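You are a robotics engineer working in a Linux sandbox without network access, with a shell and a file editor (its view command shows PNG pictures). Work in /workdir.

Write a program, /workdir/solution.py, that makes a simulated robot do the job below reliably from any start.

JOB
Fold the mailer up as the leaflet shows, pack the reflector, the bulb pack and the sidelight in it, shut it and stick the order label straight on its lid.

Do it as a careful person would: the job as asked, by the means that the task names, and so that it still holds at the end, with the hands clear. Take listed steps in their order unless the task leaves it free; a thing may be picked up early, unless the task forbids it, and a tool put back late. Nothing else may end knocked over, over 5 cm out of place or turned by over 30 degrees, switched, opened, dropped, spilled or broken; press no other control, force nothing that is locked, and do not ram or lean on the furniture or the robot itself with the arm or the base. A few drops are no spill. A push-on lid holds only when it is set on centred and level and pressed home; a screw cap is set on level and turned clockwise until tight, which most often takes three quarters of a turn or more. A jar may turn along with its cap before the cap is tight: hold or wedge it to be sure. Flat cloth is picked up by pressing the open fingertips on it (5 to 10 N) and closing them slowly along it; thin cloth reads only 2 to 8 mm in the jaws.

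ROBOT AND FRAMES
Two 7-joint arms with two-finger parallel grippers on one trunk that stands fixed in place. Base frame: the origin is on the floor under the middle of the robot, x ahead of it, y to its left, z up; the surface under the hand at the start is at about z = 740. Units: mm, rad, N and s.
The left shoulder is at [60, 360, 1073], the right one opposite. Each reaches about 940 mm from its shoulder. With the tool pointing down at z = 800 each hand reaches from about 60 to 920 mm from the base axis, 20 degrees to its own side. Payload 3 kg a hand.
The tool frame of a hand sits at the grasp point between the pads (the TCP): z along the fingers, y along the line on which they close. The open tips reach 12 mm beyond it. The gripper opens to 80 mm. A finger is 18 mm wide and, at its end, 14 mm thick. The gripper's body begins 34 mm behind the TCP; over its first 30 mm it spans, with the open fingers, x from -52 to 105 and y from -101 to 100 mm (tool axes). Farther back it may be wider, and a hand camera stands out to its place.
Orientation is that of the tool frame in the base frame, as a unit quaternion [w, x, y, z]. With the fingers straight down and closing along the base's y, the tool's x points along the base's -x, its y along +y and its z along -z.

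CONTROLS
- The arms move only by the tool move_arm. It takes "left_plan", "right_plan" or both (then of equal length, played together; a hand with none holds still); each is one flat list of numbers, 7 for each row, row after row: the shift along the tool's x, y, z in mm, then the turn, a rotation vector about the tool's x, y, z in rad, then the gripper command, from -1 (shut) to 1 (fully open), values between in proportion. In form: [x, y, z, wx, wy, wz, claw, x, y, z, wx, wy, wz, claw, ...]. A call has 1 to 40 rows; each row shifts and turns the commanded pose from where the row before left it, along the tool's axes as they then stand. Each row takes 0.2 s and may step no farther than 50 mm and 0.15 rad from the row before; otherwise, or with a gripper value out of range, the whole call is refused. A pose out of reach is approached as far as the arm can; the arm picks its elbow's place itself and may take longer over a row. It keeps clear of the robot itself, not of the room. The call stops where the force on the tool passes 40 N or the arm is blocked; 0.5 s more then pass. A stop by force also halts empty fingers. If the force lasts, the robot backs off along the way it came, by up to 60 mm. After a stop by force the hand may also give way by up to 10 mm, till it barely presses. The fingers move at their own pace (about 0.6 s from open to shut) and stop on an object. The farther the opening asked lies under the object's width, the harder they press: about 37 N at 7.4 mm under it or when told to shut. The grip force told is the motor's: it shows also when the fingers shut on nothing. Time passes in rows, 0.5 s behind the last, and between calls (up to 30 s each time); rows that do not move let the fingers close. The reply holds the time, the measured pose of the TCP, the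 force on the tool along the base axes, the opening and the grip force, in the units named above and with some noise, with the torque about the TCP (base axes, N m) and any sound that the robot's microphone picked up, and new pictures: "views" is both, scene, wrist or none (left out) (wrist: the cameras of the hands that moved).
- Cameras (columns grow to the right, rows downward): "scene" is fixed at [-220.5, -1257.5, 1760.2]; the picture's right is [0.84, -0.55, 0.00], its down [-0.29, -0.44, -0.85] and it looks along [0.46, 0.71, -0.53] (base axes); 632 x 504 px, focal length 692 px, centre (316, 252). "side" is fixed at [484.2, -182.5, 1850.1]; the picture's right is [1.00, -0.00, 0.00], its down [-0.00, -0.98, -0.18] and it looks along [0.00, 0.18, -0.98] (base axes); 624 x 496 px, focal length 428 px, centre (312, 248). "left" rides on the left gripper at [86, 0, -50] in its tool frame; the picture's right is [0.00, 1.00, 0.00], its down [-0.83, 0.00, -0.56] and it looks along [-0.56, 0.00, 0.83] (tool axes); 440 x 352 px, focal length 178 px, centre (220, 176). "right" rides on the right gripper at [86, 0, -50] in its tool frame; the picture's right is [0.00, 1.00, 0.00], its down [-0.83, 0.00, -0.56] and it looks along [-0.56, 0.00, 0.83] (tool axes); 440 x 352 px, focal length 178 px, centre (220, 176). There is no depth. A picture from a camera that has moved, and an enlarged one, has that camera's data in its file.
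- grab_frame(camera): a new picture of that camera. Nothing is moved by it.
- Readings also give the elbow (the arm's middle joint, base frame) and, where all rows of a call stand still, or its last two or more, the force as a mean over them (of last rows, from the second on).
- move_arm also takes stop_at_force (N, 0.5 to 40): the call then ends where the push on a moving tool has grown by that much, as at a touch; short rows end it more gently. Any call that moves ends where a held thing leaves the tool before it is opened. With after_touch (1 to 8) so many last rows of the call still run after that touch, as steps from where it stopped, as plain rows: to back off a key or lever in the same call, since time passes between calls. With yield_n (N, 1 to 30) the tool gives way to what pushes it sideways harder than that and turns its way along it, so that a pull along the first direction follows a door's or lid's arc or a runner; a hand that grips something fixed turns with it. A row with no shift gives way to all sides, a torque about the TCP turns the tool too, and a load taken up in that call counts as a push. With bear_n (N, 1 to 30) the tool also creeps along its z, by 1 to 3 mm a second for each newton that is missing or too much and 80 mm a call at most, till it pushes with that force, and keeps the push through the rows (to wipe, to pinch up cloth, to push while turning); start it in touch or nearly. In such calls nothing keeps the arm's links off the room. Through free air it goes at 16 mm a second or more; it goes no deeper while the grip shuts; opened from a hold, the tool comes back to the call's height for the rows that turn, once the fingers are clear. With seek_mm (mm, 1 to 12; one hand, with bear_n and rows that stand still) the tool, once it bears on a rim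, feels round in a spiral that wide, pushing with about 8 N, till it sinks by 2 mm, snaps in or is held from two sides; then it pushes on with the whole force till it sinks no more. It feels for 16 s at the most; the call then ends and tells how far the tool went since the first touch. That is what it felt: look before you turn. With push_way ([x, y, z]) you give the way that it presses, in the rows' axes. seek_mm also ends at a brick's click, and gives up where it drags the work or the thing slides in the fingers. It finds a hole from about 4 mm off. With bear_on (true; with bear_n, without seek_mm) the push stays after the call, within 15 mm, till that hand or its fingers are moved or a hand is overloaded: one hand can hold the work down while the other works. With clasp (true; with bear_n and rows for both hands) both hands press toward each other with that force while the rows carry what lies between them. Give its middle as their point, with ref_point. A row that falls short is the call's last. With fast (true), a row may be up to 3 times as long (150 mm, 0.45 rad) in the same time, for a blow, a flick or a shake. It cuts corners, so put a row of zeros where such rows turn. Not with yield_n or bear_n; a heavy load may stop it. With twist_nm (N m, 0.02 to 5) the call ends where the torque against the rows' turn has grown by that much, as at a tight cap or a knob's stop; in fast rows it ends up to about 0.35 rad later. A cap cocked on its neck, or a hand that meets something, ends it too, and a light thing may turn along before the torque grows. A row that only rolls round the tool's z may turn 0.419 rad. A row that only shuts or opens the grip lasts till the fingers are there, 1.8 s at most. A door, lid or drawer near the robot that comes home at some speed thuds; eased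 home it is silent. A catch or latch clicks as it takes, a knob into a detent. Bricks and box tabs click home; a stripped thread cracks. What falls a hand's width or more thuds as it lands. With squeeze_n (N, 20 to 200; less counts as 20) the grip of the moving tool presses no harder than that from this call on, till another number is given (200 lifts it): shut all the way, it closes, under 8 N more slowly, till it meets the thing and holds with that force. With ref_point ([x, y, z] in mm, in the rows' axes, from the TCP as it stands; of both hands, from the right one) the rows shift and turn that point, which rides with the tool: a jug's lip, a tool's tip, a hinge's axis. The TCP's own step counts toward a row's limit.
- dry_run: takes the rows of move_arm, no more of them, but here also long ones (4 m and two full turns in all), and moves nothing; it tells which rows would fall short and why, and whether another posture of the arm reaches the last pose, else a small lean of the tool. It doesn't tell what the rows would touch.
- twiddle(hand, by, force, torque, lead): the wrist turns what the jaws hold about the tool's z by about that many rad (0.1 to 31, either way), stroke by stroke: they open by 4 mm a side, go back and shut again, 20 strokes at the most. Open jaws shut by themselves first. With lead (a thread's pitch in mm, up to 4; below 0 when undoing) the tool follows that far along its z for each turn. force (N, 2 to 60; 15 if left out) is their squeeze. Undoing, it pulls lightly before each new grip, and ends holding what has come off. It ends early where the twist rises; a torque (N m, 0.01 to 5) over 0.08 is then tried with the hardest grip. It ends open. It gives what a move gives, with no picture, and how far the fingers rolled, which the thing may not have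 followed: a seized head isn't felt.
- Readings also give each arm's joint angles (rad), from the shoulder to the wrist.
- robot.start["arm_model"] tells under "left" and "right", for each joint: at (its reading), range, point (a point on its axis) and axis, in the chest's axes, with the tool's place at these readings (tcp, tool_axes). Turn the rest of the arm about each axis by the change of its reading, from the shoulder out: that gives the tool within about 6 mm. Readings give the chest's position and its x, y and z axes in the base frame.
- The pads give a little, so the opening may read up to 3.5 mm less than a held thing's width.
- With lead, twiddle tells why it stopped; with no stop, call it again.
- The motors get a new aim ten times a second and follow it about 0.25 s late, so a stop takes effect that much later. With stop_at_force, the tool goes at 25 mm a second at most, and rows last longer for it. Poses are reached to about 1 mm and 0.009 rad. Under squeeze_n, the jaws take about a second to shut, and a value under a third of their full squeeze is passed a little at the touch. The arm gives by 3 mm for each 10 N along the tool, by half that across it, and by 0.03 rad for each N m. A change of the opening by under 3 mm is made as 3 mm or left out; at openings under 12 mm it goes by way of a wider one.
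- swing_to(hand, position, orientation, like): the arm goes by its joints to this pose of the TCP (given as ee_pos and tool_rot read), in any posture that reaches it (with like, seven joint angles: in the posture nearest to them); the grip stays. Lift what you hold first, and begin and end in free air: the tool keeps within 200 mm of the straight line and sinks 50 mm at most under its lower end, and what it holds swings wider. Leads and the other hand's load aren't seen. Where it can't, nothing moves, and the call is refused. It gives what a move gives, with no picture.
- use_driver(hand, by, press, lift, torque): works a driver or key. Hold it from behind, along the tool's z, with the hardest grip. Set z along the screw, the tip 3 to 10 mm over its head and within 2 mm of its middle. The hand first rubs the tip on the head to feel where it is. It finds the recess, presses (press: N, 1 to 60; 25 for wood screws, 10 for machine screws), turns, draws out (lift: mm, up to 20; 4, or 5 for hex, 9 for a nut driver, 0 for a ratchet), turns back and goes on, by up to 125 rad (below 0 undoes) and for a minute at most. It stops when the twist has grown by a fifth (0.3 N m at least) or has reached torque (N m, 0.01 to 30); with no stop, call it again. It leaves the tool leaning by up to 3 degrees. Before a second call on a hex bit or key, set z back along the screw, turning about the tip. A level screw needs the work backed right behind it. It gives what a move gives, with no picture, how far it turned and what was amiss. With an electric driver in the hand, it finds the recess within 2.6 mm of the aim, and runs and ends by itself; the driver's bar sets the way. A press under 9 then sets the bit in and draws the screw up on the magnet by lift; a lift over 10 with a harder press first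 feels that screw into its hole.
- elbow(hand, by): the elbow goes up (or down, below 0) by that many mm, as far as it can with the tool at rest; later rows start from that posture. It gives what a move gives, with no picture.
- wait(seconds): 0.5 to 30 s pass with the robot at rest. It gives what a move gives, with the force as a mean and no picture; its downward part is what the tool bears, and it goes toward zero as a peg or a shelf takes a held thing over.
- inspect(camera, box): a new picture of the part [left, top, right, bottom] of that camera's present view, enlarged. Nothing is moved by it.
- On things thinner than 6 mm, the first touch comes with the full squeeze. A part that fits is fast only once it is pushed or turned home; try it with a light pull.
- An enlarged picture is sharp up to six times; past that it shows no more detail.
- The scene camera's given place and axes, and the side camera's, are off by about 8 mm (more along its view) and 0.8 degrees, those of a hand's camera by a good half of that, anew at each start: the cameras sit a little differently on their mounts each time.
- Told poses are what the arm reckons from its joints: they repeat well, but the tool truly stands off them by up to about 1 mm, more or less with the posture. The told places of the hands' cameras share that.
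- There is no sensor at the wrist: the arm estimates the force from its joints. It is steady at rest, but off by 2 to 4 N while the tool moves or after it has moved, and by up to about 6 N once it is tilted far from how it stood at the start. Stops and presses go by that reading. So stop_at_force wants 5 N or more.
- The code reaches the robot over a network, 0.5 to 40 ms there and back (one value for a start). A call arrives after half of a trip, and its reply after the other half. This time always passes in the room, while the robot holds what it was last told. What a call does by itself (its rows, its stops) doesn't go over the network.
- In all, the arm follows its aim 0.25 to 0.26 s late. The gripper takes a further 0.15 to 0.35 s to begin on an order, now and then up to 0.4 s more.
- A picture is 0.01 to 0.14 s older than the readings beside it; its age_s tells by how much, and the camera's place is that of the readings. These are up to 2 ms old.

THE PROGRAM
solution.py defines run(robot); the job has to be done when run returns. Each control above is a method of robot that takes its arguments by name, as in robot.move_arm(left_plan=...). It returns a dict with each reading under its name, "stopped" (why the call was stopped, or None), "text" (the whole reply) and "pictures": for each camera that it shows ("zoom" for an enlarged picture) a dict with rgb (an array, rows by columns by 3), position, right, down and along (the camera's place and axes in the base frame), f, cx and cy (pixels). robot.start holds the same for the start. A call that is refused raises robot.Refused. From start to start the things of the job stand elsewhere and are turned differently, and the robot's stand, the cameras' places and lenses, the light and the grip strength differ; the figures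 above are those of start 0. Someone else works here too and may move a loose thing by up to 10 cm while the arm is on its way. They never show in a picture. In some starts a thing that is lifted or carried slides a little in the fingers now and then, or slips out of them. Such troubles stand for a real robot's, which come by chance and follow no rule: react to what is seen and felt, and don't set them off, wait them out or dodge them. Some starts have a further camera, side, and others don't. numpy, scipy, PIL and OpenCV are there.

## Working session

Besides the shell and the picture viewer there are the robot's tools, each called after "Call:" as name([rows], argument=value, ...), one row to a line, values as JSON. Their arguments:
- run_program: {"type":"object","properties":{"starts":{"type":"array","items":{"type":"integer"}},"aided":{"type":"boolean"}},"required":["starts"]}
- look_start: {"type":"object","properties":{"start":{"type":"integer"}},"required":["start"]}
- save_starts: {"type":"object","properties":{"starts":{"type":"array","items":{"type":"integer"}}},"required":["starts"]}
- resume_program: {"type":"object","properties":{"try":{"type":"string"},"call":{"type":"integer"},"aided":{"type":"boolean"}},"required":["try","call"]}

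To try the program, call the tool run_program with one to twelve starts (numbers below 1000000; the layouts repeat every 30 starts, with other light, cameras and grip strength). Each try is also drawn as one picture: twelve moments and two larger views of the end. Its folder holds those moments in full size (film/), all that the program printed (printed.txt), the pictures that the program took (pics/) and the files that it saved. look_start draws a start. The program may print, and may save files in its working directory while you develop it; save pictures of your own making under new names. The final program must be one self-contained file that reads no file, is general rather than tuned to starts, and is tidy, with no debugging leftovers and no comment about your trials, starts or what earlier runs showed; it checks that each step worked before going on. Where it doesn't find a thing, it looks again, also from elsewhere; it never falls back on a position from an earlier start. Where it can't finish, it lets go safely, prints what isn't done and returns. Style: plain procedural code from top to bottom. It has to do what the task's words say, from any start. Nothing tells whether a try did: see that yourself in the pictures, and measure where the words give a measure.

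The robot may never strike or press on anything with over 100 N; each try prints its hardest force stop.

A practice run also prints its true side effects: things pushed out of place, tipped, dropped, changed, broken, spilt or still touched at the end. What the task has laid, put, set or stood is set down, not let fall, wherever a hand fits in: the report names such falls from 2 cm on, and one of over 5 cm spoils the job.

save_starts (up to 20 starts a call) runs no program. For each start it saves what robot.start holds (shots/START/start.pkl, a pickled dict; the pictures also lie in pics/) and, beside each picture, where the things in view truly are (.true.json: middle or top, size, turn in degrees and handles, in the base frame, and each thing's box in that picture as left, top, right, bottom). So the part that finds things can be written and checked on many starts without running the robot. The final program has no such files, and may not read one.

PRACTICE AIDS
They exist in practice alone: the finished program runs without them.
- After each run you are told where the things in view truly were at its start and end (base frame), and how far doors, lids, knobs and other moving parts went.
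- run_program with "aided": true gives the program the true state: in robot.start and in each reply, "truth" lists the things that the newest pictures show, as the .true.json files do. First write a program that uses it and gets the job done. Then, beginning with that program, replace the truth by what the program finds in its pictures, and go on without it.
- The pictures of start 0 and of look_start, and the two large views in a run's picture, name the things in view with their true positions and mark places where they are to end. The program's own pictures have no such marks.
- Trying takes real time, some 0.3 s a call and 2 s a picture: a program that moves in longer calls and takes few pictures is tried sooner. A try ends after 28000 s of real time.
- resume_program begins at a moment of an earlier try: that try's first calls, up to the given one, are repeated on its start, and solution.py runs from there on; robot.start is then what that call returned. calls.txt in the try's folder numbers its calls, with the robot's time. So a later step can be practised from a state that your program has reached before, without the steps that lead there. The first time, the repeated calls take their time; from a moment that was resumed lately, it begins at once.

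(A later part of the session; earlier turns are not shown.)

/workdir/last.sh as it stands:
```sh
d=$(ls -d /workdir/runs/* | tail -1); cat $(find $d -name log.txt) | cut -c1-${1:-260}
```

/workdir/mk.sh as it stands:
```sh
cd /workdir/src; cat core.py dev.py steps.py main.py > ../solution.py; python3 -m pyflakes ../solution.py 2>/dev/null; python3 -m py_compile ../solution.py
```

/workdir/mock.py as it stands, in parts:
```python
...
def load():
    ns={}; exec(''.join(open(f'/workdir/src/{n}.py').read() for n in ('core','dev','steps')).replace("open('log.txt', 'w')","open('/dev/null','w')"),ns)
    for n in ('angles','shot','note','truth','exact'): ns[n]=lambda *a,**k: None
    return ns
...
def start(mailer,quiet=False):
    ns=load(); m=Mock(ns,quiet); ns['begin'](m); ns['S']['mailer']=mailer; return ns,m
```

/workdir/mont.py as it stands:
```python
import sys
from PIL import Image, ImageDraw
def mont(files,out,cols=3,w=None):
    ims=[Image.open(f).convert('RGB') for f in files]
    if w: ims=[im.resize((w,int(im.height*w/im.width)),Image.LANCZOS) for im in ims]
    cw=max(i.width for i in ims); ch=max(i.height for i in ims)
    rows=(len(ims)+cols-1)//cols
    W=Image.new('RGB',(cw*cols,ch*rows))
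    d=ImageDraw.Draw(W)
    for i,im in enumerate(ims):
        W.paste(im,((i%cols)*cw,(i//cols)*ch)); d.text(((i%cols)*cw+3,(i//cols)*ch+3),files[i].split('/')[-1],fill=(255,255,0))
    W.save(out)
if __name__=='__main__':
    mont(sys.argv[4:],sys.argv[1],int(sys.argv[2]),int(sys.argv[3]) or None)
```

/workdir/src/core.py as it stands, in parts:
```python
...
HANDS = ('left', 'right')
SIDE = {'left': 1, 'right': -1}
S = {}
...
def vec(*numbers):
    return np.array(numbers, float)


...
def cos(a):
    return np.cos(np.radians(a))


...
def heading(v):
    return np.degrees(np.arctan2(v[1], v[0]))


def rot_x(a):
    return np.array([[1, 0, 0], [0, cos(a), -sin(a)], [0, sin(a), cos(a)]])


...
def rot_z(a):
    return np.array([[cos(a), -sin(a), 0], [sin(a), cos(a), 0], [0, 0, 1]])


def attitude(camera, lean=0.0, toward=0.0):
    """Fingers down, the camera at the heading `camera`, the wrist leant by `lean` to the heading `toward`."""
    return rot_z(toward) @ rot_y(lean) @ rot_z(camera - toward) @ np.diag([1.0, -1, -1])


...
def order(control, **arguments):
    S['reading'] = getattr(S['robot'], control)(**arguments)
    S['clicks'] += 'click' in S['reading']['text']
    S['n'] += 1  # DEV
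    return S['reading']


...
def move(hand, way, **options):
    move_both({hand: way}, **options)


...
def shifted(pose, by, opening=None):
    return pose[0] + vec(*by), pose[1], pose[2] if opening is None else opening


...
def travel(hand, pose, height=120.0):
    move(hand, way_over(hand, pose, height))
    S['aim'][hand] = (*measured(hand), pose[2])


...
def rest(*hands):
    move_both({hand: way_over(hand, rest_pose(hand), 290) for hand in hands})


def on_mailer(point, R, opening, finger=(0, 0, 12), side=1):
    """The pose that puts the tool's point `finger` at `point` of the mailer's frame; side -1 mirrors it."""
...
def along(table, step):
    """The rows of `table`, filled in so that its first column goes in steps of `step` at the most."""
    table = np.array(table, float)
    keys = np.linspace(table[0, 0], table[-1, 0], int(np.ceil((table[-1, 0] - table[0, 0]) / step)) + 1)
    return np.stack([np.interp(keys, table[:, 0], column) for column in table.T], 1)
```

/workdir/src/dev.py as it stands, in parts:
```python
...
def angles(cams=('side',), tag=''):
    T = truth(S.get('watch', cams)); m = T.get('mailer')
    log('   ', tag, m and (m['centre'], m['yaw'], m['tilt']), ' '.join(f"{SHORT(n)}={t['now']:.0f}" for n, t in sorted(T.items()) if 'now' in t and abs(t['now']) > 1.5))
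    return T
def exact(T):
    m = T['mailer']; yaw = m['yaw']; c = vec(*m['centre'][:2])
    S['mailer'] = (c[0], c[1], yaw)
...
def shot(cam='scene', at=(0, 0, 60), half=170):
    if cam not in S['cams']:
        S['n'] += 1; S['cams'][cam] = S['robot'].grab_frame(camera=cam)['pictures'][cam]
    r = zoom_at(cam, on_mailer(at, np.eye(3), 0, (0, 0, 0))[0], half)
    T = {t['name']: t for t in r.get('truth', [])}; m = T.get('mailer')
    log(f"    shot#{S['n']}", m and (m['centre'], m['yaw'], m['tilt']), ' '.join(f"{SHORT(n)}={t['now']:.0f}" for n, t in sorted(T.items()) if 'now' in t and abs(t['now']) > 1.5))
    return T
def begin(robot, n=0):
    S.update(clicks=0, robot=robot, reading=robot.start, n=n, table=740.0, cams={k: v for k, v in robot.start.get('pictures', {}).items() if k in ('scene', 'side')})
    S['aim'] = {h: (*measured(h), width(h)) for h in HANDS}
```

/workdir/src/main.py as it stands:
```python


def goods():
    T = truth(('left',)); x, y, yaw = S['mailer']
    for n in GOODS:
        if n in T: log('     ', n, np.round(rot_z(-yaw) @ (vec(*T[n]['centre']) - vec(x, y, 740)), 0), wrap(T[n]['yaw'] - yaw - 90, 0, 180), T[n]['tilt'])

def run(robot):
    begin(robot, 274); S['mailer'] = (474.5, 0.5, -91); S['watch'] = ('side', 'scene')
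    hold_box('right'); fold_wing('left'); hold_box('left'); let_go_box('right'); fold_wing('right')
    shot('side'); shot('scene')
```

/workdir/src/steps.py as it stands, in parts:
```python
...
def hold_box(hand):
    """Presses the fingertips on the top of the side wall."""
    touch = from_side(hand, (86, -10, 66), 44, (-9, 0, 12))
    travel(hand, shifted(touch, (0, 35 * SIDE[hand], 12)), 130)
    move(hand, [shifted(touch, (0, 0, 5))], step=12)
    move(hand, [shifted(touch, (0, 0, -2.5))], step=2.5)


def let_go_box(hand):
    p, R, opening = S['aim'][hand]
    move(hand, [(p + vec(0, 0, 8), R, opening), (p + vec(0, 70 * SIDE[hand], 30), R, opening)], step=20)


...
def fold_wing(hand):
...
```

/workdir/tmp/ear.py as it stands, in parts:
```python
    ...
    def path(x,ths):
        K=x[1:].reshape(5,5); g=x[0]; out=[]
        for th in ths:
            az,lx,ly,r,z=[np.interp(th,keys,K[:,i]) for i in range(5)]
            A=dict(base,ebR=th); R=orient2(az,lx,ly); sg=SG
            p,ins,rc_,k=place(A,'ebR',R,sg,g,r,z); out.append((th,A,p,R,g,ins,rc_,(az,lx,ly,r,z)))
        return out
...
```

```bash
cd /workdir && cat >> src/steps.py <<'EOF'


def over_lid(hand, y, z, lean, opening, depth=12):
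    """The hand astride lid and flap, with the point `depth` of its rear finger's face at (y, z)."""
    return on_mailer((12, y, z), rot_x(lean) @ attitude(0), opening, (0, -opening / 2, depth), -SIDE[hand])


def fold_flap(hand):
    """Presses the flap over with the palm, while the fingers keep it from slipping away."""
    travel(hand, over_lid(hand, 85, 240, 0, 80), 250)
    press = [over_lid(hand, y, z, 0, opening, -34) for y, z, opening in ((85, 222, 80), (72, 205, 80), (58, 180, 80), (54, 167, 80), (54, 167, 63))]
    move(hand, press, step=8)
    angles()  # DEV
    tilt = [over_lid(hand, 53.5, 166.5, lean, 63, -34) for lean in range(6, 49, 6)]
    move(hand, tilt)
    angles()  # DEV
    order('wait', seconds=8)
    move(hand, tilt[::-1] + [over_lid(hand, 55, 170, 0, 80, -34)])
    angles()  # DEV


def shut_lid(hand):
    def at(lid, reach, lean, opening, press=0.0):
        return over_lid(hand, 51.5 - reach * sin(lid) + 1.5 * cos(lid), 64.5 + reach * cos(lid) + 1.5 * sin(lid) - press, lean, opening)

    def pinch(lid, flap, lean):
        """The opening with which the front finger bends the flap so far."""
        gap = 39.7 * sin(flap) + 1.5 - 1.5 * cos(flap)
        return min(80, gap / sin(lid + flap - 90 + lean - 180 + 90) if False else gap / -cos(lid + flap + lean))

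    way = [at(lid, 60, 0, 80) for lid in range(0, 31, 5)]
    move(hand, way)
    angles()  # DEV
    way = [at(lid, 60, lean, pinch(lid, flap, lean)) for lid, flap, lean in along([(34, 90, 2), (40, 98, 6), (46, 110, 12), (50, 116, 14)], 2)]
    move(hand, way + way[-1:] * 2)
    angles()  # DEV
    way = [at(lid, 60, lean, pinch(lid, flap, lean)) for lid, flap, lean in along([(50, 116, 14), (56, 114, 14), (65, 108, 13)], 1.5)]
    move(hand, way)
    angles()  # DEV
    move(hand, [at(*row) for row in along([(65, 60, 13, 44), (67, 62, 12, 80), (80, 80, 5, 80), (87, 84, 0, 80)], 1.5)])
    angles()  # DEV
    for press in (0, 1.5, 3):
        move(hand, [at(90, 84, 0, 80, press)], step=2)
        angles()  # DEV
    move(hand, [at(90, 84, 0, 80, -60)], step=5)
    angles()  # DEV
EOF
python3 - <<'EOF'
s=open('/workdir/src/steps.py').read()
s=s.replace("gap / sin(lid + flap - 90 + lean - 180 + 90) if False else ","")
open('/workdir/src/steps.py','w').write(s)
import numpy as np
sin=lambda a:np.sin(np.radians(a)); cos=lambda a:np.cos(np.radians(a))
for lid,flap,lean in [(34, 90, 2), (40, 98, 6), (46, 110, 12), (50, 116, 14),(56,114,14),(65,108,13)]:
    H=np.array([51.5,64.5]); d=np.array([-sin(lid),cos(lid)]); n=np.array([cos(lid),sin(lid)]); C=H+99.7*d; f=np.array([-sin(lid+flap),cos(lid+flap)]); nf=np.array([cos(lid+flap),sin(lid+flap)])
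    rear=H+60*d+1.5*n; u=np.array([-cos(lean),-sin(lean)])
    g,r=np.linalg.solve(np.c_[u,-f],C+1.5*nf-rear)
    print(g,r,(39.7 * sin(flap) + 1.5 - 1.5 * cos(flap))/-cos(lid+flap+lean),(39.7 * sin(flap) + 1.5 - 1.5 * cos(flap))/-cos(lid+flap-lean), rear+g*u, C+56*f)
EOF
```

```text
77.74769248975417 64.43378259649127 70.09362660820811 77.74769248975419 [-58.50834855 112.36768837] [-50.67763654 115.84024339]
61.30701777894754 49.599763032877725 50.706477448195834 61.307017778947504 [-46.88936144 105.01851965] [-50.05723864  99.25852075]
48.60074328916551 40.73546091467404 40.19723325057703 48.600743289165514 [-38.15710091  97.15384922] [-42.99543011  82.59889391]
42.8560887014122 36.17485839562035 37.839680358260544 42.85608870141218 [-35.08156488  93.84849703] [-38.42225713  74.24936401]
42.00979744572187 31.86405053301261 38.47157445482233 42.00979744572188 [-38.16539192  89.13204074] [-40.87934393  65.10229831]
42.26964042269477 25.298458377937223 39.93926063716421 42.26964042269478 [-43.43081211  81.70795721] [-45.6835696  51.0524562]
```

```bash
cd /workdir && sed -i 's/-cos(lid + flap + lean)/-cos(lid + flap - lean)/' src/steps.py && python3 - <<'EOF'
m=open('src/main.py').read()
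m=m[:m.index('def run')]+'''def run(robot):
    begin(robot, 307); S['mailer'] = (476, 4, -90); S['watch'] = ('side', 'right')
    move('left', [shifted(S['aim']['left'], (0, 0, 4))]); move('left', [shifted(S['aim']['left'], (0, 4, 0))]);  move('left', [shifted(S['aim']['left'], (0, 0, -6))])
    exact(angles())
    fold_flap('right'); shut_lid('right')
    shot('side'); shot('scene')
'''
open('src/main.py','w').write(m)
EOF
sh mk.sh; cat > tmp/t5.py <<'EOF'
import sys; sys.path.insert(0,'/workdir')
import mock
ns,m=mock.start((476,4,-90)); globals().update(ns)
hold_box('right'); hold_box('left'); let_go_box('right'); fold_wing('right'); fold_flap('right'); shut_lid('right')
EOF
python3 tmp/t5.py | tail -16
```

```text
  fold_wing        r n5 t16 table(70, 'black') hands 240 arms 345 wrist 73 joint(31, 4) err 0
  fold_wing        r n14 t19 table(60, 'black') hands 164 arms 275 wrist 63 joint(45, 4) err 0
  fold_wing        r n13 t22 table(60, 'black') hands 131 arms 242 wrist 63 joint(44, 4) err 0
  fold_wing        r n11 t33 table(60, 'black') hands 131 arms 242 wrist 63 joint(43, 4) err 0
  fold_flap        r n33 t40 table(99, '') hands 135 arms 210 wrist 109 joint(37, 4) err 0
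  fold_flap        r n19 t44 table(99, '') hands 79 arms 132 wrist 173 joint(47, 4) err 0
  fold_flap        r n8 t47 table(69, 'b1') hands 68 arms 109 wrist 127 joint(43, 4) err 0
  fold_flap        r n9 t57 table(69, 'b1') hands 68 arms 109 wrist 127 joint(44, 4) err 0
  shut_lid         r n7 t59 table(99, '') hands 79 arms 129 wrist 169 joint(42, 4) err 0
  shut_lid         r n11 t62 table(99, '') hands 79 arms 120 wrist 148 joint(37, 4) err 0
  shut_lid         r n11 t64 table(99, '') hands 71 arms 116 wrist 136 joint(37, 4) err 0
  shut_lid         r n16 t68 table(99, '') hands 63 arms 116 wrist 122 joint(34, 4) err 0
  shut_lid         r n3 t69 table(99, '') hands 60 arms 114 wrist 118 joint(35, 4) err 0
  shut_lid         r n1 t70 table(99, '') hands 58 arms 113 wrist 117 joint(35, 4) err 0
  shut_lid         r n1 t70 table(99, '') hands 57 arms 113 wrist 115 joint(35, 4) err 0
  shut_lid         r n13 t74 table(99, '') hands 61 arms 115 wrist 120 joint(34, 4) err 0
```

Call:
resume_program(try="041_start14", call=307, aided=true)

```text
start 14: the program crashed; ended at 576 s after 23 calls; force stops 1, the hardest at 43 N; side effects: sp mailer lid is still touched; sp mailer flap is still touched; sp mailer left roll is still touched; picture: runs/042_start14/film.png
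truly, at the start (base frame, mm): mailer middle [422.0, -136.0, 741.0], turned 14.0 degrees; reflector middle [491.0, 263.0, 748.0], turned -117.0 degrees; mailer inside top [421.0, -132.0, 743.0], turned 14.0 degrees; bulb pack middle [568.0, 80.0, 748.0], turned 176.0 degrees; sidelight middle [398.0, 197.0, 748.0], turned -158.0 degrees; order label middle [354.0, -568.0, 816.0], turned -75.0 degrees; mailer front wall middle [441.0, -216.0, 741.0], turned to 0.0 degrees (shut 90.0, open 0.0); mailer left front ear middle [337.0, -241.0, 741.0], turned to -0.0 degrees (shut 90.0, open 0.0); mailer right front ear middle [545.0, -190.0, 741.0], turned to -0.0 degrees (shut 90.0, open 0.0); mailer left outer wall middle [305.0, -165.0, 741.0], turned to -0.0 degrees (shut 90.0, open 0.0); label feeder middle [406.0, -554.0, 777.0], turned -75.0 degrees; mailer left wall top middle [271.0, -173.0, 741.0], turned to -0.0 degrees (shut 90.0, open 0.0); mailer right outer wall middle [538.0, -108.0, 741.0], turned to -0.0 degrees (shut 90.0, open 0.0); mailer left inner wall middle [238.0, -181.0, 741.0], turned to -0.0 degrees (shut 90.0, open 0.0); mailer right wall top middle [572.0, -99.0, 741.0], turned to -0.0 degrees (shut 90.0, open 0.0); mailer back wall middle [402.0, -55.0, 741.0], turned to -0.0 degrees (shut 90.0, open 0.0)
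truly, at the end (base frame, mm): mailer middle [445.0, 6.0, 741.0], turned -94.0 degrees; reflector middle [445.0, 52.0, 751.0], turned -4.0 degrees; mailer inside top [449.0, 6.0, 743.0], turned -94.0 degrees; bulb pack middle [452.0, 11.0, 751.0], turned 175.0 degrees; sidelight middle [447.0, -39.0, 751.0], turned 174.0 degrees; order label middle [354.0, -568.0, 816.0], turned -75.0 degrees; mailer left wall top middle [451.0, 91.0, 804.0], turned to 92.0 degrees (shut 90.0, open 0.0); mailer tuck flap middle [456.0, 6.0, 881.0], turned to 126.4 degrees (shut 90.0, open 0.0); mailer lid middle [485.0, 3.0, 853.0], turned to 10.5 degrees (shut 90.0, open 0.0); mailer left lid wing middle [468.0, 81.0, 849.0], turned to 93.2 degrees (shut 90.0, open 0.0); mailer left outer wall middle [451.0, 95.0, 773.0], turned to 89.6 degrees (shut 90.0, open 0.0); mailer left inner wall middle [451.0, 88.0, 774.0], turned to 87.4 degrees (shut 90.0, open 0.0); mailer left front ear middle [422.0, 93.0, 772.0], turned to 89.4 degrees (shut 90.0, open 0.0); mailer right lid wing middle [457.0, -72.0, 849.0], turned to 88.8 degrees (shut 90.0, open 0.0); mailer right wall top middle [439.0, -79.0, 805.0], turned to 87.6 degrees (shut 90.0, open 0.0); mailer back wall middle [496.0, 3.0, 773.0], turned to 91.2 degrees (shut 90.0, open 0.0)
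truly, parts that move: mailer front wall turns from 90 (shut) to 0 (open) degrees: 0 at the start, 0 to 89.6 on the way, 89.6 at the end; mailer left front ear turns from 90 (shut) to 0 (open) degrees: -0 at the start, -0 to 89.4 on the way, 89.4 at the end; mailer right front ear turns from 90 (shut) to 0 (open) degrees: -0 at the start, -0 to -0 on the way, -0 at the end; mailer left outer wall turns from 90 (shut) to 0 (open) degrees: -0 at the start, -0 to 89.7 on the way, 89.6 at the end; mailer left wall top turns from 90 (shut) to 0 (open) degrees: -0 at the start, -0 to 92 on the way, 92 at the end; mailer right outer wall turns from 90 (shut) to 0 (open) degrees: -0 at the start, -0 to 90.4 on the way, 89.6 at the end; mailer left inner wall turns from 90 (shut) to 0 (open) degrees: -0 at the start, -0 to 89.4 on the way, 87.4 at the end; mailer right wall top turns from 90 (shut) to 0 (open) degrees: -0 at the start, -0 to 87.6 on the way, 87.6 at the end
Traceback (most recent call last):
  File "solution.py", line 555, in run
    fold_flap('right'); shut_lid('right')
                        ~~~~~~~~^^^^^^^^^
  File "solution.py", line 535, in shut_lid
    move(hand, way)
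    ~~~~^^^^^^^^^^^
  File "solution.py", line 125, in move
    move_both({hand: way}, **options)
    ~~~~~~~~~^^^^^^^^^^^^^^^^^^^^^^^^
  File "solution.py", line 120, in move_both
    raise Trouble('the arm was stopped: ' + (stop or 'a pose is out of reach'))
<run_path>.Trouble: the arm was stopped: stopped in row 11 (right hand): the force on the tool passed its limit at 43 N (the readings are from after the stop); the commanded pose is now the measured one
```

```bash
cd /workdir && sh last.sh | tail -42; ls $(ls -d runs/* | tail -1)/pics | grep png | tr '\n' ' '
```

```text
#308 t542 l p -81 -9 76 e 1.4 -0.7 1.5 F 1 -3 2 w43 
#309 t542 l p -85 -10 76 e 1.3 -0.3 1.8 F 2 -2 2 w43 
#310 t543 l p -84 -10 74 e 0.9 0.3 -2.3 F 1 -2 16 w43 
     ([476.0, 5.0, 741.0], -91.0, 0) fw=90 liw=89 llw=93 low=90 lwt=91 rbe=89 riw=92 rlw=89 row=90 rwt=87
#313 t550 r p 11 46 240 e 0.5 -1.3 0.2 F 1 -0 0 w80 
#314 t554 r p 12 22 121 e -0.0 0.9 -0.2 F -1 -1 2 w63 
     ([476.0, 5.0, 741.0], -90.0, 0) bw=90 fw=90 lbe=89 lfe=89 liw=89 llw=93 low=90 lwt=91 l=3 rlw=89 rwt=88 tf=86
#317 t557 r p 12 65 113 e -0.3 1.3 -0.6 F 2 -4 -0 w63 
     ([476.0, 5.0, 741.0], -90.0, 0) bw=90 fw=90 lbe=89 lfe=89 liw=89 llw=93 low=90 lwt=91 rlw=89 rwt=88 tf=137
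#321 t568 r p 12 14 124 e -0.4 0.6 -0.2 F -0 -0 1 w80 
     ([476.0, 5.0, 741.0], -90.0, 0) bw=91 fw=90 lfe=89 liw=88 llw=93 low=90 lwt=91 riw=92 rlw=89 rwt=88 tf=83
#324 t570 r p 13 -18 118 e -0.8 0.4 -0.6 F 1 2 2 w80 
     ([475.0, 4.0, 741.0], -92.0, 0) bw=91 fw=90 lfe=89 liw=88 llw=93 low=90 lwt=91 l=26 riw=92 rlw=89 rwt=88 tf=82
#327 t573 r p 12 -8 109 e -0.6 -5.3 -9.3 F 5 11 21 w52 
     ([460.0, 4.0, 741.0], -94.0, 0) bw=91 fw=90 liw=87 llw=93 low=90 lwt=92 l=18 rlw=89 rwt=88 tf=117
#330 t576 r p 11 -12 111 e 0.6 -9.9 -24.1 F 1 2 9 w47 stopped in row 11 (right hand): the force on the tool passed its limit at 4
366_zoom.png 370_side.png 371_right.png 374_side.png 375_right.png 377_side.png 378_right.png 381_side.png 382_right.png 385_side.png 386_right.png 388_side.png 389_right.png 
```

```bash
cd /workdir && P=runs/042_start14/pics; python3 mont.py tmp/a.png 2 620 $P/382_right.png $P/386_right.png $P/389_right.png $P/385_side.png; ls runs/042_start14/film
```

```text
00_484s.png
01_484s.png
02_513s.png
03_513s.png
04_513s.png
05_541s.png
06_541s.png
07_570s.png
08_570s.png
09_570s.png
10_576s.png
11_576s.png
```

View /workdir/tmp/a.png

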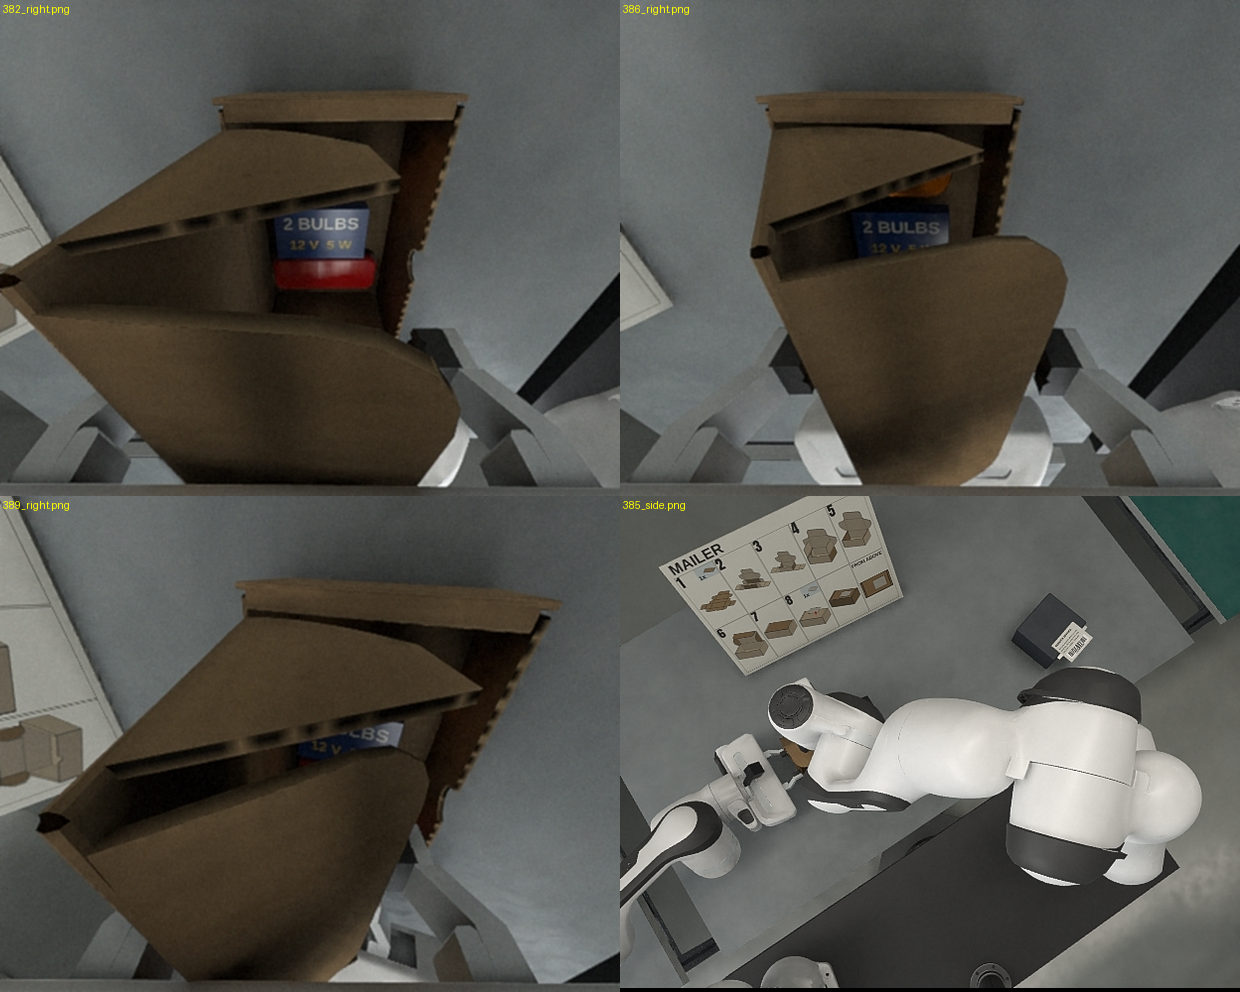

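```bash
cd /workdir && python3 - <<'EOF'
s=open('src/steps.py').read()
s=s[:s.index("def shut_lid")]+'''def shut_lid(hand):
    def on_lid(lid, reach):
        return vec(51.5 - reach * sin(lid) + 1.5 * cos(lid), 64.5 + reach * cos(lid) + 1.5 * sin(lid))

    def push(lid, reach, lean, opening=80):
        return over_lid(hand, *on_lid(lid, reach), lean, opening)

    def pinch(lid, flap):
        """One fingertip on the lid and the other on the flap, which stand at these angles."""
        fold = vec(51.5 - 99.7 * sin(lid), 64.5 + 99.7 * cos(lid))
        span = on_lid(lid, 64) - fold - rot_z(lid + flap)[:2, :2] @ vec(1.5, 34)
        return push(lid, 64, heading(span), np.linalg.norm(span))

    move(hand, [push(*row) for row in along([(0, 72, 0), (20, 70, -22), (34, 64, -20)], 3)])
    angles()  # DEV
    way = [pinch(*row) for row in along([(36, 72), (40, 86), (46, 106), (50, 116)], 1.5)]
    move(hand, way[:1] * 2 + way + way[-1:])
    angles()  # DEV
    way = [pinch(*row) for row in along([(50, 116), (56, 114), (65, 108)], 1.5)]
    move(hand, way)
    angles()  # DEV
    move(hand, [push(*row) for row in along([(65, 64, 18, 46), (67, 66, 14, 80), (80, 80, 5, 80), (87, 84, 0, 80)], 1.5)])
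    angles()  # DEV
    for press in (0, 1.5, 3):
        move(hand, [shifted(push(90, 84, 0), (0, 0, -press))], step=2)
        angles()  # DEV
    move(hand, [shifted(push(90, 84, 0), (0, 0, 60))], step=5)
    angles()  # DEV
'''
open('src/steps.py','w').write(s)
m=open('src/main.py').read()
m=m[:m.index('def run')]+'''def run(robot):
    begin(robot, 323); S['mailer'] = (476, 5, -90); S['watch'] = ('side', 'right')
    shut_lid('right')
    let_go_box('left'); rest(*HANDS)
    shot('side'); shot('scene')
'''
open('src/main.py','w').write(m)
import numpy as np
sin=lambda a:np.sin(np.radians(a)); cos=lambda a:np.cos(np.radians(a))
for lid,flap in [(36, 72), (40, 86), (46, 106), (50, 116),(56, 114), (65, 108)]:
    rear=np.array([51.5-64*sin(lid)+1.5*cos(lid),64.5+64*cos(lid)+1.5*sin(lid)]); C=np.array([51.5-99.7*sin(lid),64.5+99.7*cos(lid)]); a=lid+flap
    f=C+np.array([[cos(a),-sin(a)],[sin(a),cos(a)]])@[1.5,34]; sp=rear-f; print(lid,flap,f.round(),np.degrees(np.arctan2(sp[1],sp[0])).round(),np.linalg.norm(sp).round())
EOF
sh mk.sh
```

```text
36 72 [-40. 136.] -19.0 58.0
40 86 [-41. 122.] -8.0 53.0
46 106 [-38. 104.] 7.0 44.0
50 116 [-35.  96.] 16.0 40.0
56 114 [-39.  87.] 21.0 41.0
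65 108 [-44.  73.] 27.0 43.0
```

Call:
resume_program(try="042_start14", call=323, aided=true)

```text
start 14: the program ran to its end; ended at 595 s after 30 calls; force stops 0; side effects: none; picture: runs/043_start14/film.png
truly, at the start (base frame, mm): mailer middle [422.0, -136.0, 741.0], turned 14.0 degrees; reflector middle [491.0, 263.0, 748.0], turned -117.0 degrees; mailer inside top [421.0, -132.0, 743.0], turned 14.0 degrees; bulb pack middle [568.0, 80.0, 748.0], turned 176.0 degrees; sidelight middle [398.0, 197.0, 748.0], turned -158.0 degrees; order label middle [354.0, -568.0, 816.0], turned -75.0 degrees; mailer front wall middle [441.0, -216.0, 741.0], turned to 0.0 degrees (shut 90.0, open 0.0); mailer left front ear middle [337.0, -241.0, 741.0], turned to -0.0 degrees (shut 90.0, open 0.0); mailer right front ear middle [545.0, -190.0, 741.0], turned to -0.0 degrees (shut 90.0, open 0.0); mailer left outer wall middle [305.0, -165.0, 741.0], turned to -0.0 degrees (shut 90.0, open 0.0); label feeder middle [406.0, -554.0, 777.0], turned -75.0 degrees; mailer left wall top middle [271.0, -173.0, 741.0], turned to -0.0 degrees (shut 90.0, open 0.0); mailer right outer wall middle [538.0, -108.0, 741.0], turned to -0.0 degrees (shut 90.0, open 0.0); mailer left inner wall middle [238.0, -181.0, 741.0], turned to -0.0 degrees (shut 90.0, open 0.0); mailer right wall top middle [572.0, -99.0, 741.0], turned to -0.0 degrees (shut 90.0, open 0.0); mailer back wall middle [402.0, -55.0, 741.0], turned to -0.0 degrees (shut 90.0, open 0.0)
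truly, at the end (base frame, mm): mailer middle [466.0, 0.0, 741.0], turned -97.0 degrees; reflector middle [473.0, 44.0, 751.0], turned -7.0 degrees; mailer inside top [470.0, 0.0, 743.0], turned -97.0 degrees; bulb pack middle [471.0, 4.0, 751.0], turned 173.0 degrees; sidelight middle [463.0, -45.0, 751.0], turned 172.0 degrees; order label middle [354.0, -568.0, 816.0], turned -75.0 degrees; label feeder middle [406.0, -554.0, 777.0], turned -75.0 degrees; mailer left lid wing middle [472.0, 76.0, 818.0], turned to 93.1 degrees (shut 90.0, open 0.0); mailer left wall top middle [476.0, 85.0, 804.0], turned to 91.0 degrees (shut 90.0, open 0.0); mailer right lid wing middle [453.0, -76.0, 818.0], turned to 88.9 degrees (shut 90.0, open 0.0); mailer right wall top middle [455.0, -84.0, 805.0], turned to 87.6 degrees (shut 90.0, open 0.0); mailer left outer wall middle [477.0, 88.0, 773.0], turned to 89.6 degrees (shut 90.0, open 0.0); mailer right outer wall middle [455.0, -88.0, 773.0], turned to 89.6 degrees (shut 90.0, open 0.0); mailer right back ear middle [483.0, -88.0, 771.0], turned to 89.5 degrees (shut 90.0, open 0.0); mailer right inner wall middle [456.0, -81.0, 774.0], turned to 91.8 degrees (shut 90.0, open 0.0); mailer right front ear middle [427.0, -81.0, 771.0], turned to 89.5 degrees (shut 90.0, open 0.0)
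truly, parts that move: mailer front wall turns from 90 (shut) to 0 (open) degrees: 0 at the start, 0 to 91.2 on the way, 90.7 at the end; mailer left front ear turns from 90 (shut) to 0 (open) degrees: -0 at the start, -0 to 89.5 on the way, 89.5 at the end; mailer right front ear turns from 90 (shut) to 0 (open) degrees: -0 at the start, -0 to 89.5 on the way, 89.5 at the end; mailer left outer wall turns from 90 (shut) to 0 (open) degrees: -0 at the start, -0 to 89.6 on the way, 89.6 at the end; mailer left wall top turns from 90 (shut) to 0 (open) degrees: -0 at the start, -0 to 91 on the way, 91 at the end; mailer right outer wall turns from 90 (shut) to 0 (open) degrees: -0 at the start, -0 to 89.6 on the way, 89.6 at the end; mailer left inner wall turns from 90 (shut) to 0 (open) degrees: -0 at the start, -0 to 88.8 on the way, 88.4 at the end; mailer right wall top turns from 90 (shut) to 0 (open) degrees: -0 at the start, -0 to 87.6 on the way, 87.6 at the end
```

```bash
cd /workdir && sh last.sh | tail -42; ls $(ls -d runs/* | tail -1)/pics | grep png | tr '\n' ' '
```

```text
#324 t572 r p 12 -21 132 e 0.1 0.2 -0.3 F -0 3 2 w80 
     ([475.0, 4.0, 741.0], -91.0, 0) bw=91 fw=90 lfe=89 liw=88 llw=93 low=90 lwt=91 l=31 riw=92 rlw=89 rwt=88 tf=82
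#327 t575 r p 12 -16 102 e 0.0 0.9 -0.7 F 1 -2 3 w38 
     ([468.0, 1.0, 741.0], -96.0, 0) bw=91 fw=90 liw=88 llw=93 low=90 lwt=91 l=43 rlw=89 rwt=88 tf=130
#330 t578 r p 11 -26 83 e 0.5 0.8 -0.4 F 1 -1 2 w42 
     ([468.0, 1.0, 741.0], -96.0, 0) bw=91 fw=90 lfe=89 liw=88 llw=93 low=90 lwt=91 l=60 rlw=89 rwt=88 tf=124
#333 t582 r p 12 -72 72 e 0.2 -0.4 -1.9 F -0 2 6 w80 
     ([466.0, 0.0, 741.0], -97.0, 0) fw=91 lfe=90 liw=88 llw=93 low=90 lwt=91 l=84 rfe=90 rlw=89 rwt=88 tf=66
#336 t583 r p 12 -72 70 e 0.1 -0.5 -3.8 F 2 -0 10 w80 
     ([466.0, 0.0, 741.0], -97.0, 0) fw=91 liw=88 llw=93 low=90 lwt=91 l=85 rfe=90 rlw=89 rwt=88 tf=58
#339 t584 r p 12 -72 70 e 0.2 -0.5 -5.0 F 3 -1 12 w80 
     ([466.0, 0.0, 741.0], -97.0, 0) fw=91 liw=88 llw=93 low=90 lwt=91 l=86 rfe=90 rlw=89 rwt=88 tf=57
#342 t584 r p 12 -72 69 e 0.3 -0.2 -5.8 F 3 -2 15 w80 
     ([466.0, 0.0, 741.0], -97.0, 0) fw=91 liw=88 llw=93 low=90 lwt=91 l=86 rfe=90 rlw=89 rwt=88 tf=53
#345 t588 r p 12 -73 125 e 0.1 0.2 0.9 F -1 0 -0 w80 
     ([466.0, 0.0, 741.0], -97.0, 0) bw=91 fw=91 llw=93 low=90 lwt=91 l=50 rfe=90 rlw=89 rwt=88 tf=66
#348 t589 l p -154 -10 101 e 0.1 -0.4 2.7 F 2 -4 1 w43 
#349 t594 l p -394 -4 276 e -0.8 -1.6 1.7 F -0 -1 -1 w80 
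#349 t594 r p 405 -5 277 e -0.2 -1.1 1.2 F 0 -2 1 w80 
    shot#351 ([466.0, 0.0, 741.0], -97.0, 0) llw=93 low=90 lwt=91 rbe=90 rfe=90 riw=92 rlw=89 row=90 rwt=88
    shot#353 ([466.0, 0.0, 741.0], -97.0, 0) llw=93 low=90 lwt=91 rbe=90 rfe=90 riw=92 rlw=89 row=90 rwt=88
384_right.png 387_side.png 388_right.png 390_side.png 391_right.png 393_side.png 394_right.png 396_side.png 397_right.png 399_side.png 400_right.png 402_side.png 403_right.png 405_side.png 406_right.png 408_side.png 409_right.png 412_side.png 413_zoom.png 414_scene.png 415_zoom.png 
```

```bash
cd /workdir && P=runs/043_start14/pics; python3 mont.py tmp/a.png 3 480 $P/388_right.png $P/391_right.png $P/394_right.png $P/397_right.png $P/406_right.png $P/415_zoom.png
```

```text
(no output)
```

View /workdir/tmp/a.png

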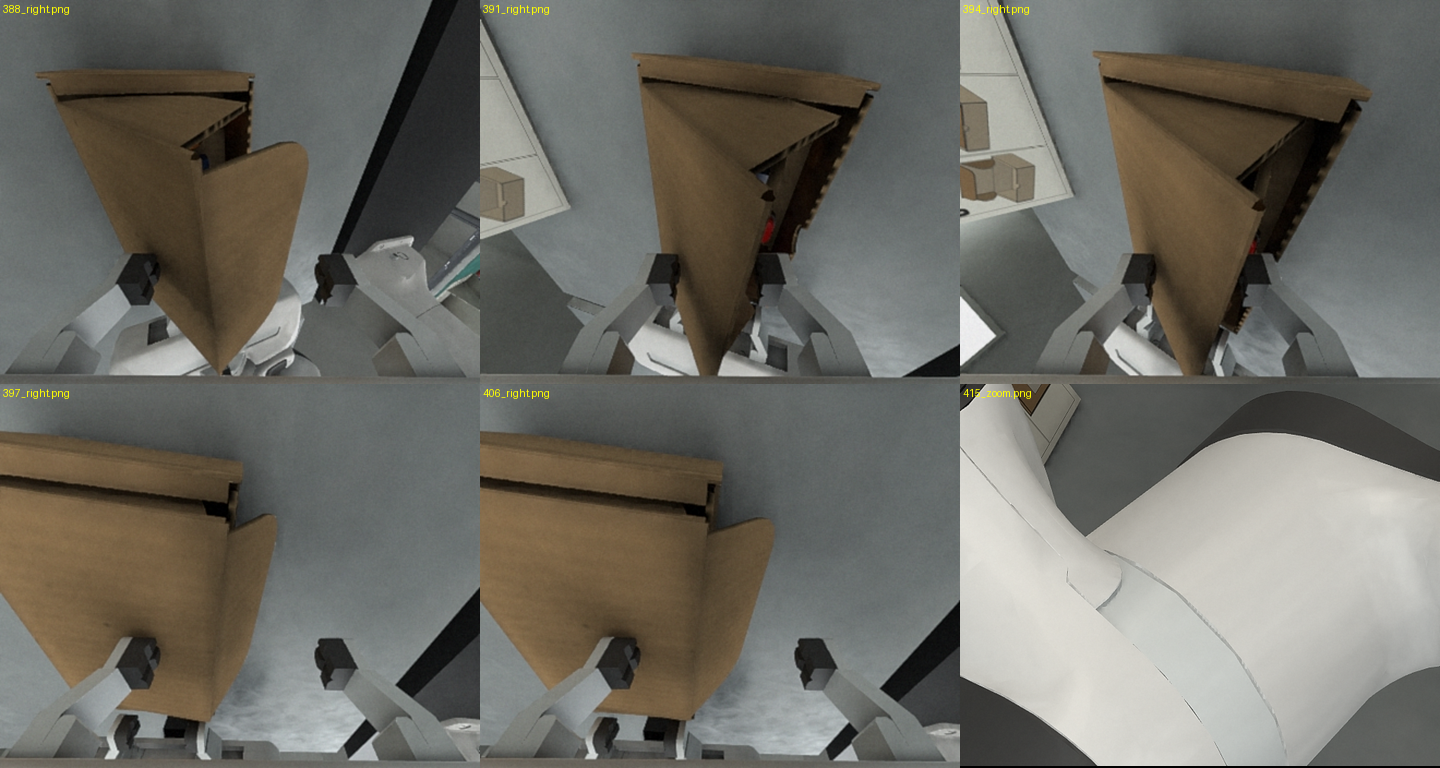

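```bash
cd /workdir && python3 - <<'EOF'
s=open('src/steps.py').read()
s=s[:s.index("def shut_lid")]+'''def shut_lid(hand):
    opening = 44

    def push(lid, reach, lean):
        """The rear fingertip on the lid."""
        return over_lid(hand, *(vec(51.5, 64.5) + rot_z(lid)[:2, :2] @ vec(1.0, reach)), lean, opening)

    def tuck(lid, flap):
        """The front fingertip on the flap, and the rear one just over the lid."""
        tip = vec(0, 99.7) + rot_z(flap)[:2, :2] @ vec(1.0, 30)
        lean = max(0, lid - np.degrees(np.arccos((2.0 - tip[0]) / opening)))
        y, z = vec(51.5, 64.5) + rot_z(lid)[:2, :2] @ tip + opening * vec(cos(lean), sin(lean))
        return over_lid(hand, y, z, lean, opening)

    first = tuck(0, 78)
    move(hand, [shifted(S['aim'][hand], (0, 0, 62)), shifted(first, (0, 0, 12)), shifted(first, (0, 0, 12))], step=20)
    for part in ([(0, 78), (10, 90), (34, 96)], [(34, 96), (50, 113)], [(50, 113), (58, 113), (66, 109)]):
        move(hand, [tuck(*row) for row in along(part, 2.5)])
        angles()  # DEV
    move(hand, [push(*row) for row in along([(67, 62, 18), (72, 62, 12), (78, 62, 2), (87, 62, -8)], 1.5)])
    angles()  # DEV
    for press in (0, 1.5, 3):
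        move(hand, [shifted(push(90, 62, -8), (0, 0, -press))], step=2)
        angles()  # DEV
    move(hand, [shifted(push(90, 62, -8), (0, 0, 60))], step=5)
    angles()  # DEV
'''
open('src/steps.py','w').write(s)
import numpy as np
sin=lambda a:np.sin(np.radians(a)); cos=lambda a:np.cos(np.radians(a)); R=lambda a:np.array([[cos(a),-sin(a)],[sin(a),cos(a)]])
for lid,flap in [(0, 78), (10, 90), (34, 96),(50,113),(58,113),(66,109)]:
    tip=np.array([0,99.7])+R(flap)@[1,30]; lean=max(0,lid-np.degrees(np.arccos((2-tip[0])/44))); F=np.array([51.5,64.5])+R(lid)@tip; rear=F+44*np.array([cos(lean),sin(lean)])
    print(lid,flap,F.round(),round(lean),(R(-lid)@(rear-[51.5,64.5])).round(1))
EOF
sh mk.sh
```

```text
0 78 [ 22. 171.] 0 [ 14.9 106.9]
10 90 [  4. 158.] 0 [13.3 93.1]
34 96 [-28. 129.] 0 [ 6.5 73. ]
50 113 [-35. 100.] 3 [ 2.  56.7]
58 113 [-39.  88.] 11 [ 2.  56.7]
66 109 [-43.  75.] 20 [ 2.  59.3]
```

```bash
cd /workdir && sed -i 's/\[(67, 62, 18), (72, 62, 12), (78, 62, 2), (87, 62, -8)\]/[(67, 60, 19), (72, 60, 12), (78, 60, 2), (87, 60, -8)]/; s/push(90, 62, -8)/push(90, 60, -8)/g' src/steps.py && sh mk.sh
```

```text
(no output)
```

Call:
resume_program(try="042_start14", call=323, aided=true)

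```text
start 14: the program ran to its end; ended at 594 s after 31 calls; force stops 0; side effects: none; picture: runs/044_start14/film.png
truly, at the start (base frame, mm): mailer middle [422.0, -136.0, 741.0], turned 14.0 degrees; reflector middle [491.0, 263.0, 748.0], turned -117.0 degrees; mailer inside top [421.0, -132.0, 743.0], turned 14.0 degrees; bulb pack middle [568.0, 80.0, 748.0], turned 176.0 degrees; sidelight middle [398.0, 197.0, 748.0], turned -158.0 degrees; order label middle [354.0, -568.0, 816.0], turned -75.0 degrees; mailer front wall middle [441.0, -216.0, 741.0], turned to 0.0 degrees (shut 90.0, open 0.0); mailer left front ear middle [337.0, -241.0, 741.0], turned to -0.0 degrees (shut 90.0, open 0.0); mailer right front ear middle [545.0, -190.0, 741.0], turned to -0.0 degrees (shut 90.0, open 0.0); mailer left outer wall middle [305.0, -165.0, 741.0], turned to -0.0 degrees (shut 90.0, open 0.0); label feeder middle [406.0, -554.0, 777.0], turned -75.0 degrees; mailer left wall top middle [271.0, -173.0, 741.0], turned to -0.0 degrees (shut 90.0, open 0.0); mailer right outer wall middle [538.0, -108.0, 741.0], turned to -0.0 degrees (shut 90.0, open 0.0); mailer left inner wall middle [238.0, -181.0, 741.0], turned to -0.0 degrees (shut 90.0, open 0.0); mailer right wall top middle [572.0, -99.0, 741.0], turned to -0.0 degrees (shut 90.0, open 0.0); mailer back wall middle [402.0, -55.0, 741.0], turned to -0.0 degrees (shut 90.0, open 0.0)
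truly, at the end (base frame, mm): mailer middle [476.0, 5.0, 741.0], turned -91.0 degrees; reflector middle [479.0, 50.0, 751.0], turned 0.0 degrees; mailer inside top [480.0, 5.0, 743.0], turned -91.0 degrees; bulb pack middle [482.0, 9.0, 751.0], turned 179.0 degrees; sidelight middle [480.0, -40.0, 751.0], turned 179.0 degrees; order label middle [354.0, -568.0, 816.0], turned -75.0 degrees; label feeder middle [406.0, -554.0, 777.0], turned -75.0 degrees; mailer left wall top middle [477.0, 90.0, 804.0], turned to 91.0 degrees (shut 90.0, open 0.0); mailer right wall top middle [476.0, -80.0, 805.0], turned to 87.6 degrees (shut 90.0, open 0.0); mailer left outer wall middle [477.0, 93.0, 773.0], turned to 89.6 degrees (shut 90.0, open 0.0); mailer left inner wall middle [477.0, 86.0, 774.0], turned to 88.3 degrees (shut 90.0, open 0.0); mailer left lid wing middle [478.0, 81.0, 779.0], turned to 93.2 degrees (shut 90.0, open 0.0); mailer right outer wall middle [476.0, -84.0, 773.0], turned to 89.6 degrees (shut 90.0, open 0.0); mailer right front ear middle [446.0, -80.0, 772.0], turned to 89.4 degrees (shut 90.0, open 0.0); mailer right lid wing middle [477.0, -73.0, 779.0], turned to 89.1 degrees (shut 90.0, open 0.0); mailer right inner wall middle [476.0, -77.0, 774.0], turned to 91.8 degrees (shut 90.0, open 0.0)
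truly, parts that move: mailer front wall turns from 90 (shut) to 0 (open) degrees: 0 at the start, 0 to 89.6 on the way, 89.2 at the end; mailer left front ear turns from 90 (shut) to 0 (open) degrees: -0 at the start, -0 to 89.4 on the way, 89.4 at the end; mailer right front ear turns from 90 (shut) to 0 (open) degrees: -0 at the start, -0 to 89.4 on the way, 89.4 at the end; mailer left outer wall turns from 90 (shut) to 0 (open) degrees: -0 at the start, -0 to 89.6 on the way, 89.6 at the end; mailer left wall top turns from 90 (shut) to 0 (open) degrees: -0 at the start, -0 to 91 on the way, 91 at the end; mailer right outer wall turns from 90 (shut) to 0 (open) degrees: -0 at the start, -0 to 89.6 on the way, 89.6 at the end; mailer left inner wall turns from 90 (shut) to 0 (open) degrees: -0 at the start, -0 to 88.4 on the way, 88.3 at the end; mailer right wall top turns from 90 (shut) to 0 (open) degrees: -0 at the start, -0 to 87.6 on the way, 87.6 at the end
```

```bash
cd /workdir && sh last.sh | tail -42; ls $(ls -d runs/* | tail -1)/pics | grep png | tr '\n' ' '
```

```text
#324 t570 r p 12 44 182 e -0.0 -0.0 1.2 F 1 -2 0 w44 
#325 t574 r p 12 -6 130 e 0.4 0.4 -0.9 F -1 0 4 w44 
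     ([476.0, 5.0, 741.0], -90.0, 0) bw=91 fw=90 lfe=89 liw=88 llw=93 low=90 lwt=91 l=28 riw=92 rlw=89 rwt=88 tf=100
#328 t576 r p 11 -13 103 e 0.9 0.6 -1.7 F -1 -1 5 w44 
     ([476.0, 5.0, 741.0], -90.0, 0) bw=91 fw=90 liw=88 llw=93 low=90 lwt=91 l=46 rlw=89 rwt=88 tf=114
#331 t578 r p 11 -23 83 e 0.6 0.7 -0.3 F 1 -0 1 w44 
     ([476.0, 5.0, 741.0], -90.0, 0) fw=90 lfe=89 liw=88 llw=93 low=90 lwt=91 l=64 riw=92 rlw=89 rwt=88 tf=111
#334 t582 r p 11 -31 74 e 0.6 0.5 -1.8 F 0 0 5 w44 
     ([476.0, 5.0, 741.0], -91.0, 0) fw=89 lfe=89 liw=88 llw=93 low=90 lwt=91 l=86 rfe=89 rlw=89 rwt=88 tf=94
#337 t583 r p 12 -31 70 e 0.4 0.5 -1.4 F -0 -0 5 w44 
     ([476.0, 5.0, 741.0], -91.0, 0) fw=89 liw=88 llw=93 low=90 lwt=91 l=90 rfe=89 rlw=89 rwt=88 tf=89
#340 t584 r p 12 -31 69 e 0.5 0.4 -2.1 F 2 -1 7 w44 
     ([476.0, 5.0, 741.0], -91.0, 0) fw=89 liw=88 llw=93 low=90 lwt=91 l=92 rfe=89 rlw=89 rwt=88 tf=88
#343 t584 r p 12 -31 69 e 0.5 0.3 -3.2 F 3 -2 9 w44 
     ([476.0, 5.0, 741.0], -91.0, 0) fw=89 liw=88 llw=93 low=90 lwt=91 l=92 rfe=89 rlw=89 rwt=88 tf=88
#346 t588 r p 12 -31 128 e 0.0 0.4 0.5 F -1 1 -0 w44 
     ([476.0, 5.0, 741.0], -91.0, 0) bw=91 fw=89 liw=88 llw=93 low=90 lwt=91 l=91 rlw=89 rwt=88 tf=88
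#349 t589 l p -154 -10 101 e 0.1 -0.3 2.9 F 3 -4 2 w43 
#350 t594 l p -394 -5 276 e -1.1 -1.1 1.8 F 1 -1 -1 w80 
#350 t594 r p 405 -5 278 e 0.2 -1.0 0.5 F -1 -1 0 w80 
    shot#352 ([476.0, 5.0, 741.0], -91.0, 0) liw=88 llw=93 low=90 lwt=91 rfe=89 riw=92 rlw=89 row=90 rwt=88
    shot#354 ([476.0, 5.0, 741.0], -91.0, 0) liw=88 llw=93 low=90 lwt=91 rfe=89 riw=92 rlw=89 row=90 rwt=88
385_right.png 388_side.png 389_right.png 391_side.png 392_right.png 394_side.png 395_right.png 397_side.png 398_right.png 400_side.png 401_right.png 403_side.png 404_right.png 406_side.png 407_right.png 409_side.png 410_right.png 413_side.png 414_zoom.png 415_scene.png 416_zoom.png 
```

```bash
cd /workdir && P=runs/044_start14/pics; python3 mont.py tmp/a.png 2 600 $P/410_right.png $P/414_zoom.png; python3 - <<'EOF'
import json,glob
for n in (0,3,7,14):
    T={}
    for f in glob.glob(f'/workdir/shots/{n}/pics/*.true.json'):
        d=json.load(open(f)); 
        for t in (d if isinstance(d,list) else d.get('things',d)): T[t['name']]=t
    print(n,[ (k,{a:b for a,b in v.items() if a not in('name','box')}) for k,v in T.items() if 'label' in k or 'goal' in k or 'lid' == k[-3:]])
EOF
```

```text
0 [('order label', {'centre': [521.0, -353.0, 816.0], 'size': [76.0, 58.0, 0.0], 'yaw': -121.0, 'tilt': 0, 'foot_top_z': [815.0, 816.0]}), ('label feeder', {'centre': [567.0, -380.0, 777.0], 'size': [120.0, 118.0, 75.0], 'yaw': -121.0, 'tilt': 0, 'foot_top_z': [740.0, 815.0]})]
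3 [('order label', {'centre': [497.0, -510.0, 816.0], 'size': [76.0, 58.0, 0.0], 'yaw': -90.0, 'tilt': 0, 'foot_top_z': [815.0, 816.0]}), ('label feeder', {'centre': [551.0, -510.0, 777.0], 'size': [120.0, 118.0, 75.0], 'yaw': -90.0, 'tilt': 0, 'foot_top_z': [740.0, 815.0]})]
7 [('order label', {'centre': [422.0, -600.0, 816.0], 'size': [76.0, 58.0, 0.0], 'yaw': -77.0, 'tilt': 0, 'foot_top_z': [815.0, 816.0]}), ('mailer lid', {'centre': [432.0, -315.0, 741.0], 'moves': 'turns', 'axis': [-0.66, 0.75, 0.0], 'pivot': [469.0, -282.0, 741.0], 'now': -0.0, 'shut_open': [90.0, 0.0]})]
14 [('order label', {'centre': [354.0, -568.0, 816.0], 'size': [76.0, 58.0, 0.0], 'yaw': -75.0, 'tilt': 0, 'foot_top_z': [815.0, 816.0]}), ('label feeder', {'centre': [406.0, -554.0, 777.0], 'size': [120.0, 118.0, 75.0], 'yaw': -75.0, 'tilt': 0, 'foot_top_z': [740.0, 815.0]})]
```

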